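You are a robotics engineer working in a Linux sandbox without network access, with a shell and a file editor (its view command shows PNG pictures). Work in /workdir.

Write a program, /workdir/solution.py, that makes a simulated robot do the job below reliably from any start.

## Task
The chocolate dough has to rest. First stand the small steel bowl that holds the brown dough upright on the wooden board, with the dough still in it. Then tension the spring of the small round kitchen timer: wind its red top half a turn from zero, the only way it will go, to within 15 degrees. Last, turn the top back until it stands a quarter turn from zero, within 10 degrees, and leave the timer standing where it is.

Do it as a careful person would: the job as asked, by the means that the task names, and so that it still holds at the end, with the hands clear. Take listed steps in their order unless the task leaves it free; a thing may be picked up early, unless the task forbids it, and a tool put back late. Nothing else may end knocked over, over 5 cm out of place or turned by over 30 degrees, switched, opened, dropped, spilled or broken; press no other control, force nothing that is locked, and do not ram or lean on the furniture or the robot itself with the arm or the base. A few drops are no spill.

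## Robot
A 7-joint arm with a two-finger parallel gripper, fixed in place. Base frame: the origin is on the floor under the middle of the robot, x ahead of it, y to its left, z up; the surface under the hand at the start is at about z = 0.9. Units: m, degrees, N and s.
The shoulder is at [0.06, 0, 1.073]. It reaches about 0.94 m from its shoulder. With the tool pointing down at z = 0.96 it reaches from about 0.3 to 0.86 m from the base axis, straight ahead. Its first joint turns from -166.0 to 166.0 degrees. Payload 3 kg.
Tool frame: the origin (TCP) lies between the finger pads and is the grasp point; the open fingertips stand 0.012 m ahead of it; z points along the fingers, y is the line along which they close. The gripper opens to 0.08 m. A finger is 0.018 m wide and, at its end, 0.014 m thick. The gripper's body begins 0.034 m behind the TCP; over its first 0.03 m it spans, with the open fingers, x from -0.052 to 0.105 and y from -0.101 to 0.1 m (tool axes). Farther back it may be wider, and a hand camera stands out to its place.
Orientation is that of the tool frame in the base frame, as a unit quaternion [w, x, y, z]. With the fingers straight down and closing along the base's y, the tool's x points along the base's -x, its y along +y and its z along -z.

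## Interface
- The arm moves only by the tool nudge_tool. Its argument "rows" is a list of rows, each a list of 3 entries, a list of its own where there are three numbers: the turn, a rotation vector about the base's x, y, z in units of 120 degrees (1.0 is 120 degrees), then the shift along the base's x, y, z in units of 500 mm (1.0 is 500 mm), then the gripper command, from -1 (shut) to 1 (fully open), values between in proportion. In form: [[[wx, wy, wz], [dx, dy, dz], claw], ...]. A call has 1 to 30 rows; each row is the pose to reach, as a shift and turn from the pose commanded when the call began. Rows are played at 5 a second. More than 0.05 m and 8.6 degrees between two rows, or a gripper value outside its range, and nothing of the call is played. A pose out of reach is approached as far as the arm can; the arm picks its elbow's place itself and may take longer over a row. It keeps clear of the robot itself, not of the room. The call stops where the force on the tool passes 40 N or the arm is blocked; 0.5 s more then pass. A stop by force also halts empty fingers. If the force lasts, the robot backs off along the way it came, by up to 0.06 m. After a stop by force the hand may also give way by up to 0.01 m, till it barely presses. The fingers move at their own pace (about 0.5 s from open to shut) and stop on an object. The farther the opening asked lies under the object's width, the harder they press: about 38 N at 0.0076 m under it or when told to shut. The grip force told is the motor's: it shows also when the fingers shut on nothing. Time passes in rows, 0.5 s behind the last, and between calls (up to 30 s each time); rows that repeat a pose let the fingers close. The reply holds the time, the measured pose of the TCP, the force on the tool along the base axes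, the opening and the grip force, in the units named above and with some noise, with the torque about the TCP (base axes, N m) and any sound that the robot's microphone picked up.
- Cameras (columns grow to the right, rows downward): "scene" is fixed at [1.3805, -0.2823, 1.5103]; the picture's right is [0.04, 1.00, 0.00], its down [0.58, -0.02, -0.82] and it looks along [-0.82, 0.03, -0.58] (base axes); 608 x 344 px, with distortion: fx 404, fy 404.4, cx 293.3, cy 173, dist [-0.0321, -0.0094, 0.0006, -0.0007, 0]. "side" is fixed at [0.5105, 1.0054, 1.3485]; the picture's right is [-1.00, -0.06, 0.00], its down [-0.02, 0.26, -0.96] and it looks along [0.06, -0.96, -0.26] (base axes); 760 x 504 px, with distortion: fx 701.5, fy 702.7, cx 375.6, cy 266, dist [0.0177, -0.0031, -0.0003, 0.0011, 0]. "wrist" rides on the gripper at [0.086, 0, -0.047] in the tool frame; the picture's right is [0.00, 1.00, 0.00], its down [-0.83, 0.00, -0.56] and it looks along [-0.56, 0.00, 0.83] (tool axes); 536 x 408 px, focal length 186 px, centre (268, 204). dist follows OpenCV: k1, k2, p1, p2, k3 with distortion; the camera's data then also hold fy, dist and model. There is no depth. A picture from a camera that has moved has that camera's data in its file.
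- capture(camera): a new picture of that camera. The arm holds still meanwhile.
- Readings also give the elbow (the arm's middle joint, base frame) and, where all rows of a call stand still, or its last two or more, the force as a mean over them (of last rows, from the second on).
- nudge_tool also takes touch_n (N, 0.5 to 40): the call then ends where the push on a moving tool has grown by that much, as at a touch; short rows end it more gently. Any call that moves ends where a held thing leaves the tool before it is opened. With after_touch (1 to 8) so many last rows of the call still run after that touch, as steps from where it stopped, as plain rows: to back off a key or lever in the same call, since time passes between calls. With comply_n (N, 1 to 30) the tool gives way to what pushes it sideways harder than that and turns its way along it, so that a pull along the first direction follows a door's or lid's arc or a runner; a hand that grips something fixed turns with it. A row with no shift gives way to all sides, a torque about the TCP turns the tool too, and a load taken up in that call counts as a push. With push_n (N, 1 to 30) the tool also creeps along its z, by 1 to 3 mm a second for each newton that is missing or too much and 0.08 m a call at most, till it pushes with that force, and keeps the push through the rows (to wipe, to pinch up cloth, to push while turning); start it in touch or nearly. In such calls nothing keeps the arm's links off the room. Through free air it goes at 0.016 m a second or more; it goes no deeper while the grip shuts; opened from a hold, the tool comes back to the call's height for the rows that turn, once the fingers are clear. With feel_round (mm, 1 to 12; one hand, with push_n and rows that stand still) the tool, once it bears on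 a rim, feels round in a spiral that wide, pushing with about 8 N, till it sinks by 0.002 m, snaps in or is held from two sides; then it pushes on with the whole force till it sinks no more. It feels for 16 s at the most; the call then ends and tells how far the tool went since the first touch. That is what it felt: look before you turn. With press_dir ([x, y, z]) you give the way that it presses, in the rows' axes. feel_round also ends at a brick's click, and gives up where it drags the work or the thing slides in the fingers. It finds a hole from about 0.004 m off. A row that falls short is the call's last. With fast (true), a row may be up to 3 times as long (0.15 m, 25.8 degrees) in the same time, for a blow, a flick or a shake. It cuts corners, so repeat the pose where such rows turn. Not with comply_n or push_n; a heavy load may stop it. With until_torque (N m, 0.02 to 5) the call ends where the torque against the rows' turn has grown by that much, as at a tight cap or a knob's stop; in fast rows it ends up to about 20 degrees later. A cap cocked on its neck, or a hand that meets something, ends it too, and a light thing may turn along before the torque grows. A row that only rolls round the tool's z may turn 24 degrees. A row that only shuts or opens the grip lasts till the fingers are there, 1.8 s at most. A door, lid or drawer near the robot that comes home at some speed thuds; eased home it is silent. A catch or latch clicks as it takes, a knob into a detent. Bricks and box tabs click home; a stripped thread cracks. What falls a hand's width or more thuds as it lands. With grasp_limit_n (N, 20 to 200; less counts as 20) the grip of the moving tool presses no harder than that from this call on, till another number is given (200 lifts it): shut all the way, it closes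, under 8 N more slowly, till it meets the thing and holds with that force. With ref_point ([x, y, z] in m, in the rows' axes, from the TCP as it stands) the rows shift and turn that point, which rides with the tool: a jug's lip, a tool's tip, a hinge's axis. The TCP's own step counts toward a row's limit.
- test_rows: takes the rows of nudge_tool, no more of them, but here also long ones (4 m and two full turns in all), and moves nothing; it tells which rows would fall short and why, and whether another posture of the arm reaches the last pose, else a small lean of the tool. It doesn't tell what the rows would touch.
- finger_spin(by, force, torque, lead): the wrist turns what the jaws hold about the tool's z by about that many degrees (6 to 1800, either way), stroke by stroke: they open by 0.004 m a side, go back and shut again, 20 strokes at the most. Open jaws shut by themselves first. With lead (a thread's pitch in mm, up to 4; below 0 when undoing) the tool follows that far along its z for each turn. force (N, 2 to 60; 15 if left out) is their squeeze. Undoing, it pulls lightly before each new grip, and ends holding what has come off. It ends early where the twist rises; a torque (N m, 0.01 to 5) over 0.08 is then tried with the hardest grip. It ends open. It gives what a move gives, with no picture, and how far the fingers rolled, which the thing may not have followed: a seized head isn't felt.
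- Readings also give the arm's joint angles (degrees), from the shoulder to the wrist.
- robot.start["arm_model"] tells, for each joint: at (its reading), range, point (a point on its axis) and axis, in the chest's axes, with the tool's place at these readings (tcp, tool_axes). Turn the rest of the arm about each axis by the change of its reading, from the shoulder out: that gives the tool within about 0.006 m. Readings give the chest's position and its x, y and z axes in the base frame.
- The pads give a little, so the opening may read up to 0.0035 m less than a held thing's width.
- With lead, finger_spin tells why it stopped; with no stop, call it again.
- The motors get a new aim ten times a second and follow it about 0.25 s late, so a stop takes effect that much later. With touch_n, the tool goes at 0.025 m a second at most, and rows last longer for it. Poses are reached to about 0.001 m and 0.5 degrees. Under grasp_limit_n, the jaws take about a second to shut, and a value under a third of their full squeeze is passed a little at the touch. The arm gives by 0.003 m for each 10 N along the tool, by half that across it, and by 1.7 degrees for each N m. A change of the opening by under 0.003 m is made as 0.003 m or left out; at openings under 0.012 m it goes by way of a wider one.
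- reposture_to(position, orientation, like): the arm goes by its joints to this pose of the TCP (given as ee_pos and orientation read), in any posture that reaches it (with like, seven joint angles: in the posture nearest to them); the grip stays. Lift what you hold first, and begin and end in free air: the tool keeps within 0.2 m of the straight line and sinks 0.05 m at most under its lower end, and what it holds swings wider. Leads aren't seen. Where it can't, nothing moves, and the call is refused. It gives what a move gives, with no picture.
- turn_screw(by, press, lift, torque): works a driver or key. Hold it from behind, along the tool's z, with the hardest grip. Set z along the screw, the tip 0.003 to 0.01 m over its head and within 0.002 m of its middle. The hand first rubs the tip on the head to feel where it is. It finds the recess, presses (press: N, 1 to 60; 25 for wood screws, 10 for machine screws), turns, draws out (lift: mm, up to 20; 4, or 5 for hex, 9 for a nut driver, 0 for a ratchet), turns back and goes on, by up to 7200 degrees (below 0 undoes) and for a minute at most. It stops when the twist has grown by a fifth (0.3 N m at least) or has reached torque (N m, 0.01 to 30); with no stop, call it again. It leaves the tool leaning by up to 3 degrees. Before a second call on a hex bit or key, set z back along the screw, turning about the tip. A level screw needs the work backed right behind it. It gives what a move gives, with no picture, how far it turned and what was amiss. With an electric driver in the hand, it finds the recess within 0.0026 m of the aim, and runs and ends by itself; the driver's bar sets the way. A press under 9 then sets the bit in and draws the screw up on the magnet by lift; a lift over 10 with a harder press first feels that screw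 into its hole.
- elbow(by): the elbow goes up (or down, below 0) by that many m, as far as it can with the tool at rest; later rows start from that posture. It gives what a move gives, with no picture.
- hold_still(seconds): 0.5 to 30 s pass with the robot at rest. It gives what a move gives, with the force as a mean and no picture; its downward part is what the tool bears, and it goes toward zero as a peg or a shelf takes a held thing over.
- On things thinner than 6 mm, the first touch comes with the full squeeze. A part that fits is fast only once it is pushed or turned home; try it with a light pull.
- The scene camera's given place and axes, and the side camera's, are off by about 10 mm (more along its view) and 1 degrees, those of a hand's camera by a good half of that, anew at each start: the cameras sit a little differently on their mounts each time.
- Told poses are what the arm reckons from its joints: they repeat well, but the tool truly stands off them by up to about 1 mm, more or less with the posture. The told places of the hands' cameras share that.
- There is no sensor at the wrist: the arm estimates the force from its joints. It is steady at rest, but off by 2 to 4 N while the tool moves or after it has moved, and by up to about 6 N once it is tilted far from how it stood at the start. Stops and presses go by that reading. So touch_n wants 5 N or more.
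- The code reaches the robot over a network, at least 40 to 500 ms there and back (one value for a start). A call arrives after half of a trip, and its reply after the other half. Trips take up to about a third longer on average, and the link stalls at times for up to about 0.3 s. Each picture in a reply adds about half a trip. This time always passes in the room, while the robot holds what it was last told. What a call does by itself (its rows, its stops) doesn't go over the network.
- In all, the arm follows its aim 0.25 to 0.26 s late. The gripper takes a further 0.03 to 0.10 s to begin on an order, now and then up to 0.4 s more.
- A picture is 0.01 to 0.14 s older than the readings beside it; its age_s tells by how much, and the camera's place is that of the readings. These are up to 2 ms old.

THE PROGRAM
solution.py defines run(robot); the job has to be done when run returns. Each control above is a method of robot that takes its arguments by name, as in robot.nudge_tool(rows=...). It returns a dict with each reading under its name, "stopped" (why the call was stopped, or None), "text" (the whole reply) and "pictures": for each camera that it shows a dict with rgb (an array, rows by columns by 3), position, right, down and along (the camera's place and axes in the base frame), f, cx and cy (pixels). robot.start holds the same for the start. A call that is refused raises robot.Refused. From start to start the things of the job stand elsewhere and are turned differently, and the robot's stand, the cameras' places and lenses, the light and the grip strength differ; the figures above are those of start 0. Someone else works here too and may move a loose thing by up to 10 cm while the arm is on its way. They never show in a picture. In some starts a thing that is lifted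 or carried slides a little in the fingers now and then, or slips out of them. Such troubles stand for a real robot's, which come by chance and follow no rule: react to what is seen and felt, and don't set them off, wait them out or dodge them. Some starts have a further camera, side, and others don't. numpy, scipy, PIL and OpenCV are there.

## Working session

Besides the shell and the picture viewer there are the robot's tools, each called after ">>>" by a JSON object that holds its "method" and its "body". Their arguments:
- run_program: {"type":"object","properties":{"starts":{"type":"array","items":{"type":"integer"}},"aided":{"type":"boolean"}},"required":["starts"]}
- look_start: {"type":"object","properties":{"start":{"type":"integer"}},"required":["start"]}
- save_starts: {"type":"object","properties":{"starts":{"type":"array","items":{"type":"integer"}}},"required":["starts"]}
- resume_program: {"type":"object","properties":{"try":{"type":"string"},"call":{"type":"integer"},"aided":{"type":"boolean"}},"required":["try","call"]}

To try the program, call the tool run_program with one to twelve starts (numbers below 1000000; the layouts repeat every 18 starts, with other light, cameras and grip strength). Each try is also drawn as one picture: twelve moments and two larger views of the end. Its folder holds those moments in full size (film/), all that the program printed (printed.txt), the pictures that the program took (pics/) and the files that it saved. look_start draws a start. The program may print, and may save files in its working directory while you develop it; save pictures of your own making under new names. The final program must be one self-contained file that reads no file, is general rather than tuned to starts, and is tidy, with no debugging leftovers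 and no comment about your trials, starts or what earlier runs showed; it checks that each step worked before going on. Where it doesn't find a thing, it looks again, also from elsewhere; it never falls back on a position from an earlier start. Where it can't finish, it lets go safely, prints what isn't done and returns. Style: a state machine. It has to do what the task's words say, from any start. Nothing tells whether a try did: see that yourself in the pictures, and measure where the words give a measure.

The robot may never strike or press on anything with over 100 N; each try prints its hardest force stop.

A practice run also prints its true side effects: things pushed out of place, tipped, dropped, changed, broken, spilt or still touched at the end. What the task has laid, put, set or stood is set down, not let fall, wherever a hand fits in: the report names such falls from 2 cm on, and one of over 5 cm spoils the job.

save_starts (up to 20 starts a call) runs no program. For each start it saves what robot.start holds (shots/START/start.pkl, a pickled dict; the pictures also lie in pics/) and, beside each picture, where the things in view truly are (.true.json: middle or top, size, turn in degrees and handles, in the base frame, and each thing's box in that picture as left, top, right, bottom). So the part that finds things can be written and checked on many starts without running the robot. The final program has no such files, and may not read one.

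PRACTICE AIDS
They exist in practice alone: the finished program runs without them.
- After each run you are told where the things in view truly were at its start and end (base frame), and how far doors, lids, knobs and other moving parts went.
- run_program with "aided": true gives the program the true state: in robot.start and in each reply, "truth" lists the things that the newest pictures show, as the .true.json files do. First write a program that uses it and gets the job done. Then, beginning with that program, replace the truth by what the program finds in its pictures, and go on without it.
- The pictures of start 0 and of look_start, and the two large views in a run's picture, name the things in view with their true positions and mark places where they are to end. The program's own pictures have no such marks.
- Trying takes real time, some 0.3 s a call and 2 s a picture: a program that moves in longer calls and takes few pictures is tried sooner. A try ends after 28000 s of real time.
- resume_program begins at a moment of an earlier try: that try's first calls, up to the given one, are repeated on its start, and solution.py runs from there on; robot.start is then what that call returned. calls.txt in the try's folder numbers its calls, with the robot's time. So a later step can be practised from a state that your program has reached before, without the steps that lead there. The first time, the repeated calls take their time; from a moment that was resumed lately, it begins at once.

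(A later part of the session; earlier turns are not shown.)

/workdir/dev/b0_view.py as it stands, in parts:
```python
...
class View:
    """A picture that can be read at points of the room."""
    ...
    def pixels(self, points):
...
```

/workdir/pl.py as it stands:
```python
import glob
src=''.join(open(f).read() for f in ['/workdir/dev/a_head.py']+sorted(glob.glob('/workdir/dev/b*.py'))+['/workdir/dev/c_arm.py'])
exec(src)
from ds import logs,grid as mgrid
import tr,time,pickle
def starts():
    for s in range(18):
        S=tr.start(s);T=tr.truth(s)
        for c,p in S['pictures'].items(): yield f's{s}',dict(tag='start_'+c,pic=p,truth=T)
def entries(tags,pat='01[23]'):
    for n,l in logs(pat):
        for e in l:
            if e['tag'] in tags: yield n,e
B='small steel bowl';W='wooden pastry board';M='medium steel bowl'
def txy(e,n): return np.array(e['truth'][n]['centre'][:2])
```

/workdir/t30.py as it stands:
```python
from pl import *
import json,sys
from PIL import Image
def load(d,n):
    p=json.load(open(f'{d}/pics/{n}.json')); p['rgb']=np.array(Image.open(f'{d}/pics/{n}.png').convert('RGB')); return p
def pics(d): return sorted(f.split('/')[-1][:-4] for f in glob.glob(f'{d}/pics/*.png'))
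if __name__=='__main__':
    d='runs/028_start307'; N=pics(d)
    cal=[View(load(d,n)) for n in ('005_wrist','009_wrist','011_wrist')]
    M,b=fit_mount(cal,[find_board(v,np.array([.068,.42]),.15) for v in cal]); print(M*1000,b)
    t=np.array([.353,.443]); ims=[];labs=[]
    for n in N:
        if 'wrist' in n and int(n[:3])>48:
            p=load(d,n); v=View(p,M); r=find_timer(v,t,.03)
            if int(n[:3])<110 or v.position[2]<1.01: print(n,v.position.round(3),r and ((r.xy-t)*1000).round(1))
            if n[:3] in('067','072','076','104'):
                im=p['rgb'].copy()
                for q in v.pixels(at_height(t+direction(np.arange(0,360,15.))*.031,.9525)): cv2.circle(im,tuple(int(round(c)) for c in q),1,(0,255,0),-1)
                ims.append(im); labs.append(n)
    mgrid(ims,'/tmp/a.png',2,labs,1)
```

```bash
cd /workdir && cat > t35.py <<'EOF'
from t30 import *
ims=[];labs=[]
for f in sys.argv[1:]:
    d='runs/'+f; N=pics(d)
    c=[a for a,b in zip(N,N[1:]) if a.endswith('wrist') and b.endswith('scene') and int(b[:3])==int(a[:3])+1 and load(d,a)['position'][2]<1.12]
    for n in c[:6]+[None]*(6-len(c)):
        ims.append(cv2.resize(load(d,n)['rgb'][60:380,:400],None,fx=.53,fy=.53,interpolation=cv2.INTER_AREA) if n else np.zeros((10,10,3),np.uint8)); labs.append(f[9:]+' '+(n or '')[:3])
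mgrid(ims,'/tmp/a.png',6,labs,1)
EOF
python3 t35.py 030_start542 030_start544 030_start552 030_start546 030_start543 030_start547
```

```text
(no output)
```

View /tmp/a.png

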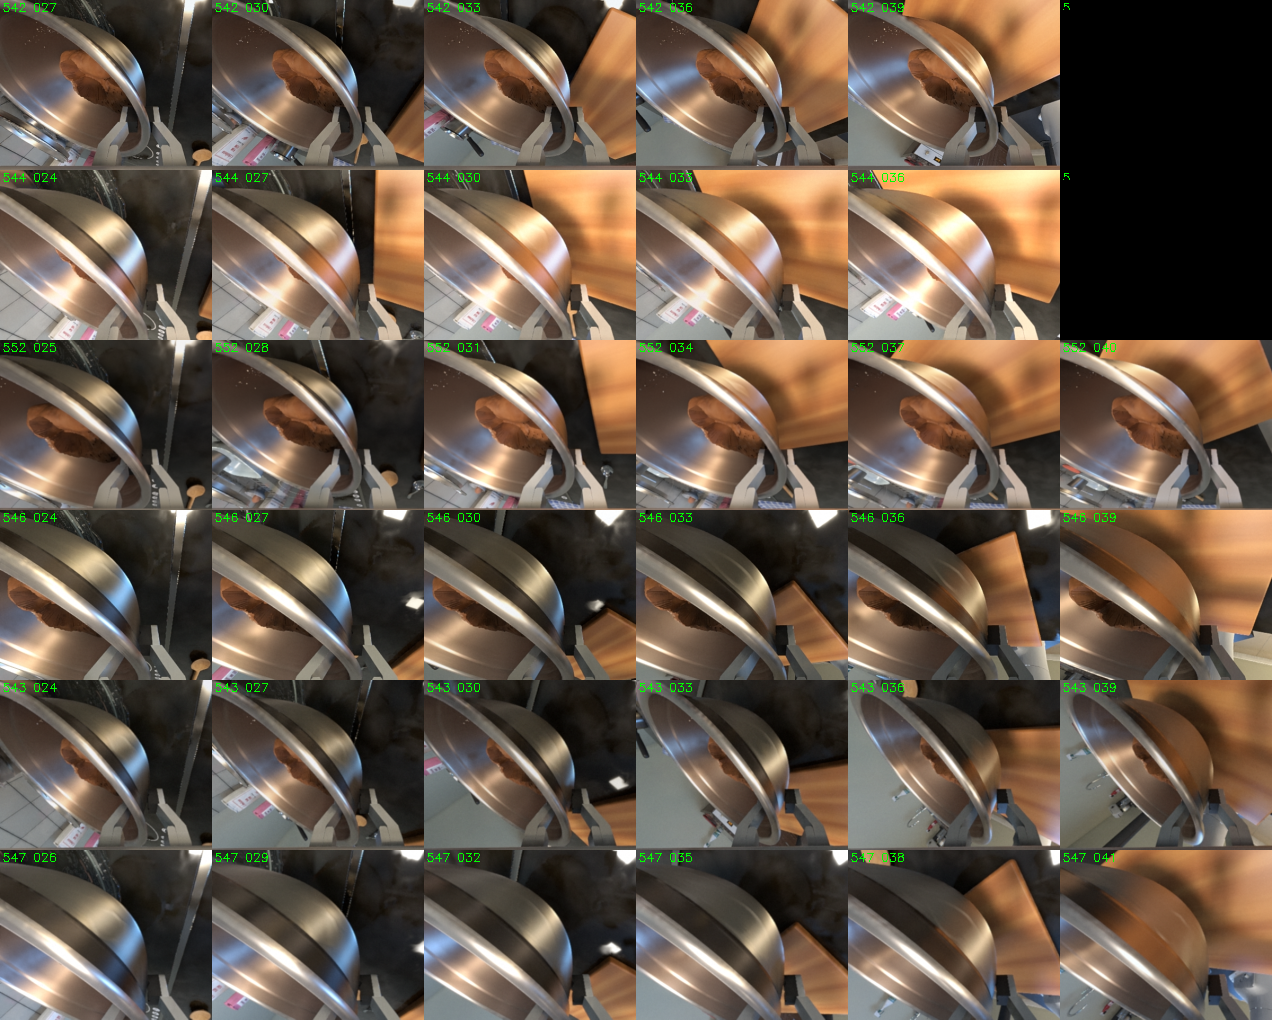

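```bash
cd /workdir && cat > t36.py <<'EOF'
from t30 import *
ims=[];labs=[]
for f in sys.argv[1:]:
    d='runs/'+f; N=pics(d)
    c=[(a,b) for a,b in zip(N,N[1:]) if a.endswith('wrist') and b.endswith('scene') and int(b[:3])==int(a[:3])+1 and load(d,a)['position'][2]<1.12]
    for a,b in c[-4:]:
        ims.append(cv2.resize(load(d,a)['rgb'],None,fx=.6,fy=.6,interpolation=cv2.INTER_AREA)); labs.append(f[9:]+' '+a[:3])
    for a,b in c[-4:]:
        w=load(d,a); s=load(d,b); p=View(s).pixels(np.array(w['position'])+.1*np.array(w['along'])).astype(int)
        x=np.clip(p[0]-64,0,608-128); y=np.clip(p[1]-40,0,344-98)
        ims.append(cv2.resize(s['rgb'][y:y+98,x:x+128],None,fx=2.5,fy=2.5,interpolation=cv2.INTER_CUBIC)); labs.append('')
        R=np.array([w['right'],w['down'],w['along']]); print(a,np.array(w['position']),'right',R[0].round(2))
mgrid(ims,'/tmp/a.png',4,labs,1)
EOF
python3 t36.py 030_start543 028_start309
```

```text
030_wrist [0.5832 0.3098 1.0452] right [-0.19 -0.87 -0.45]
033_wrist [0.5357 0.2858 1.0444] right [ 0.1  -0.88 -0.47]
036_wrist [0.48   0.2687 1.0414] right [ 0.35 -0.74 -0.57]
039_wrist [0.411  0.263  1.0384] right [ 0.57 -0.59 -0.57]
031_wrist [0.5815 0.3122 1.0448] right [-0.19 -0.88 -0.44]
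034_wrist [0.5342 0.2884 1.0445] right [ 0.1  -0.89 -0.45]
037_wrist [0.4762 0.276  1.0448] right [ 0.38 -0.8  -0.46]
040_wrist [0.4048 0.2688 1.0462] right [ 0.62 -0.64 -0.46]
```

View /tmp/a.png

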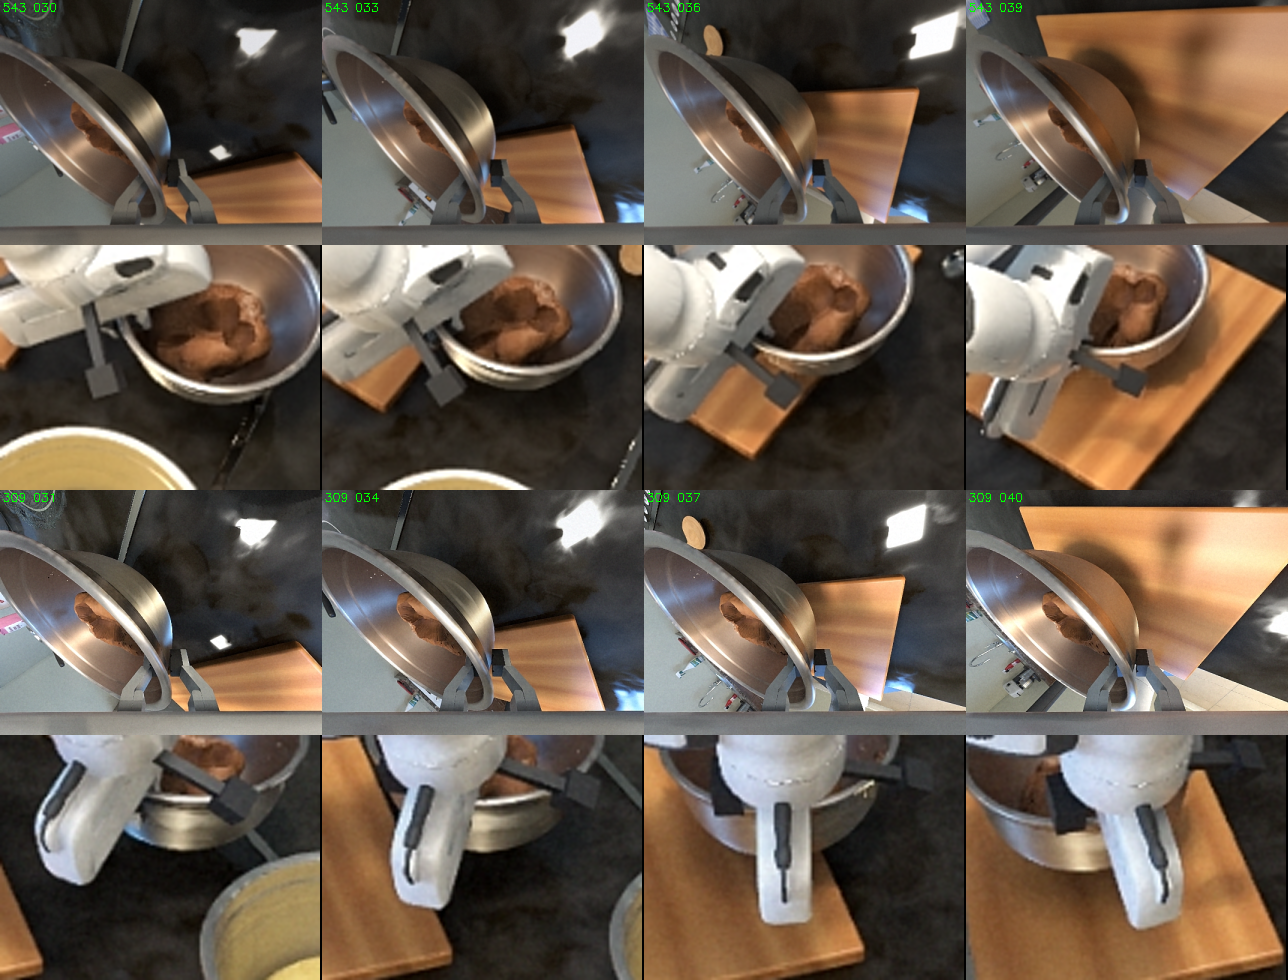

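```bash
cd /workdir && cat > t37.py <<'EOF'
from t30 import *
ims=[];labs=[]
for f in sys.argv[1:]:
    d='runs/'+f; N=pics(d)
    c=[a for a,b in zip(N,N[1:]) if a.endswith('wrist') and b.endswith('scene') and int(b[:3])==int(a[:3])+1 and load(d,a)['position'][2]<1.12]
    for n in (c[0],c[-1]):
        ims.append(cv2.resize(load(d,n)['rgb'][60:380,:400],None,fx=.53,fy=.53,interpolation=cv2.INTER_AREA)); labs.append(f[9:]+' '+n[:3])
mgrid(ims,'/tmp/a.png',6,labs,1)
EOF
python3 t37.py 030_start540 030_start545 030_start549 030_start551 030_start553 030_start554 031_start721 031_start728 031_start730 031_start735 031_start736 031_start737; md5sum solution.py runs/030_start540/solution.py runs/031_start737/solution.py; grep -n "#" solution.py | cut -c1-130
```

```text
46892f1b7d89391fb5f3f5dc8f91b979  solution.py
46892f1b7d89391fb5f3f5dc8f91b979  runs/030_start540/solution.py
46892f1b7d89391fb5f3f5dc8f91b979  runs/031_start737/solution.py
23:# The things.
36:# The arm.
48:# Holding the bowl by its wall. Its weight pries the fingers apart as it sags, over the pads' lever.
55:# Turning the timer's top, clockwise from zero. The clockwork runs back by RUN_DOWN a second.
83:# ---------------------------------------------------------------- pictures
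147:# ---------------------------------------------------------------- the bowls
235:# ---------------------------------------------------------------- the board
314:# ---------------------------------------------------------------- the timer
391:# ---------------------------------------------------------------- poses and clearance
440:    box_points((-0.034, 0.034), (-0.102, 0.102), (-0.064, -0.034)),  # body
441:    box_points((-0.052, 0.105), (-0.028, 0.028), (-0.064, -0.034)),  # camera and back block
442:    box_points((-0.011, 0.011), (-0.064, 0.064), (-0.034, FINGERTIP)),  # open fingers
535:# ---------------------------------------------------------------- the arm
615:# ---------------------------------------------------------------- the job
651:    # Looking.
675:    # States: finding the things.
716:    # States: the bowl.
819:    # States: the timer.
915:    # The end.
```

View /tmp/a.png

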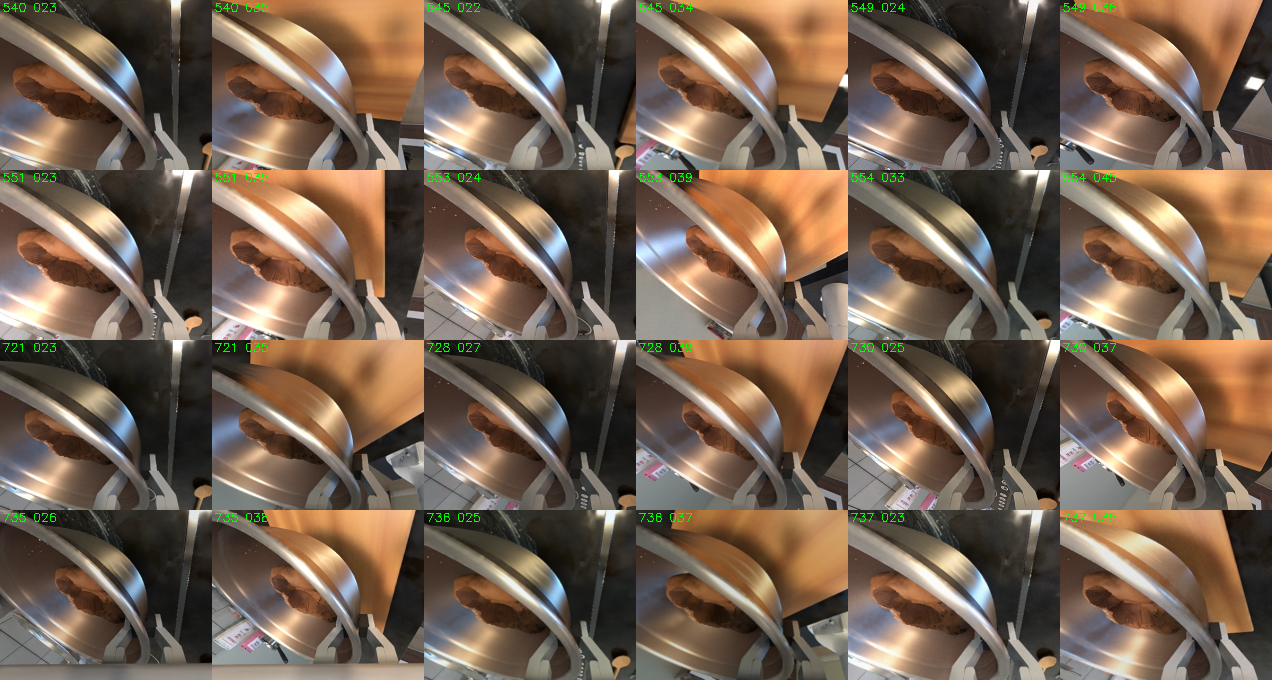

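View /workdir/runs/031_start730/film.png

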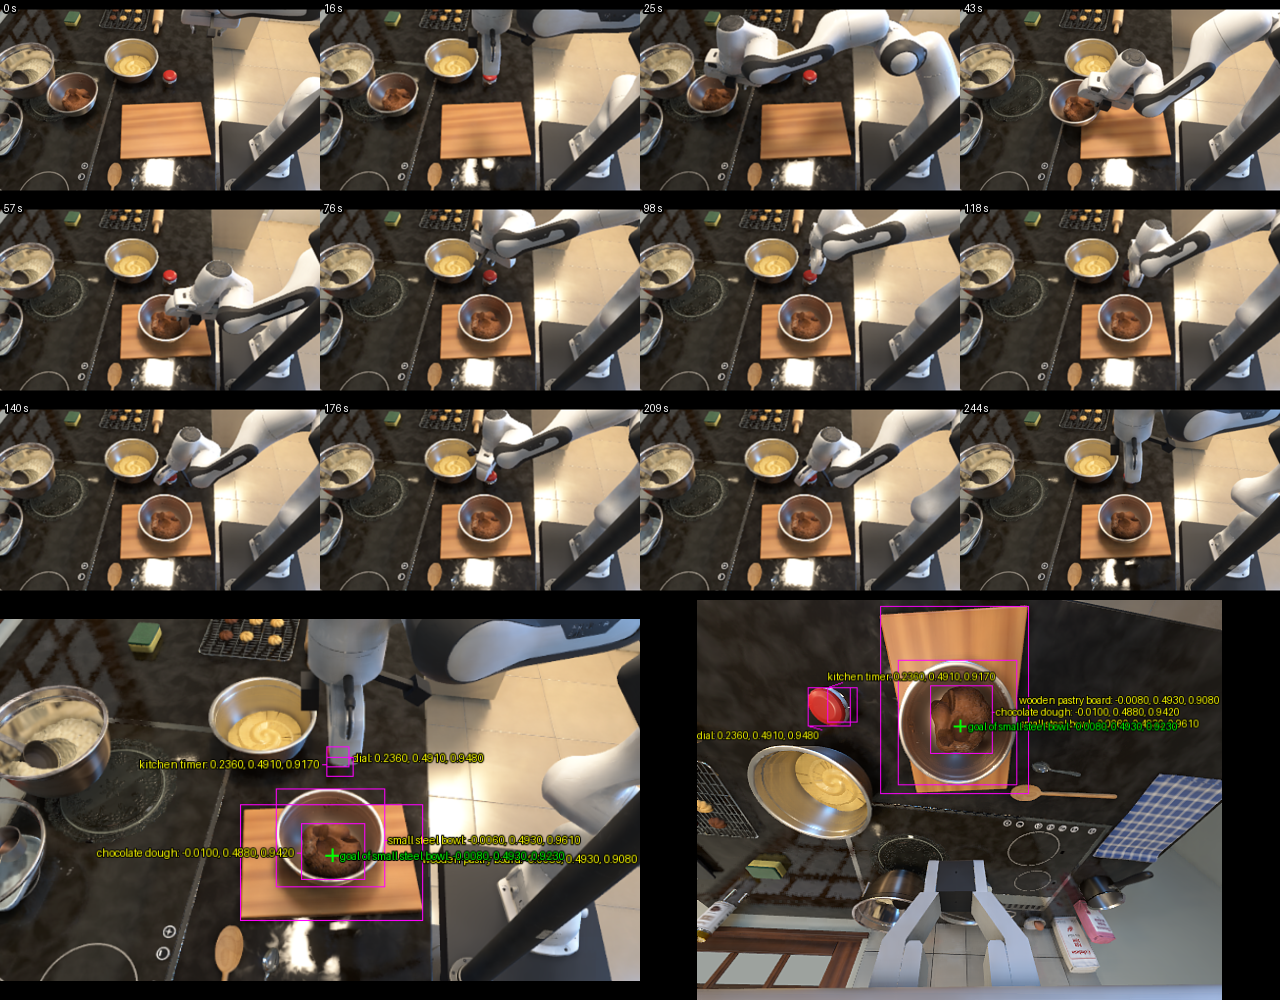

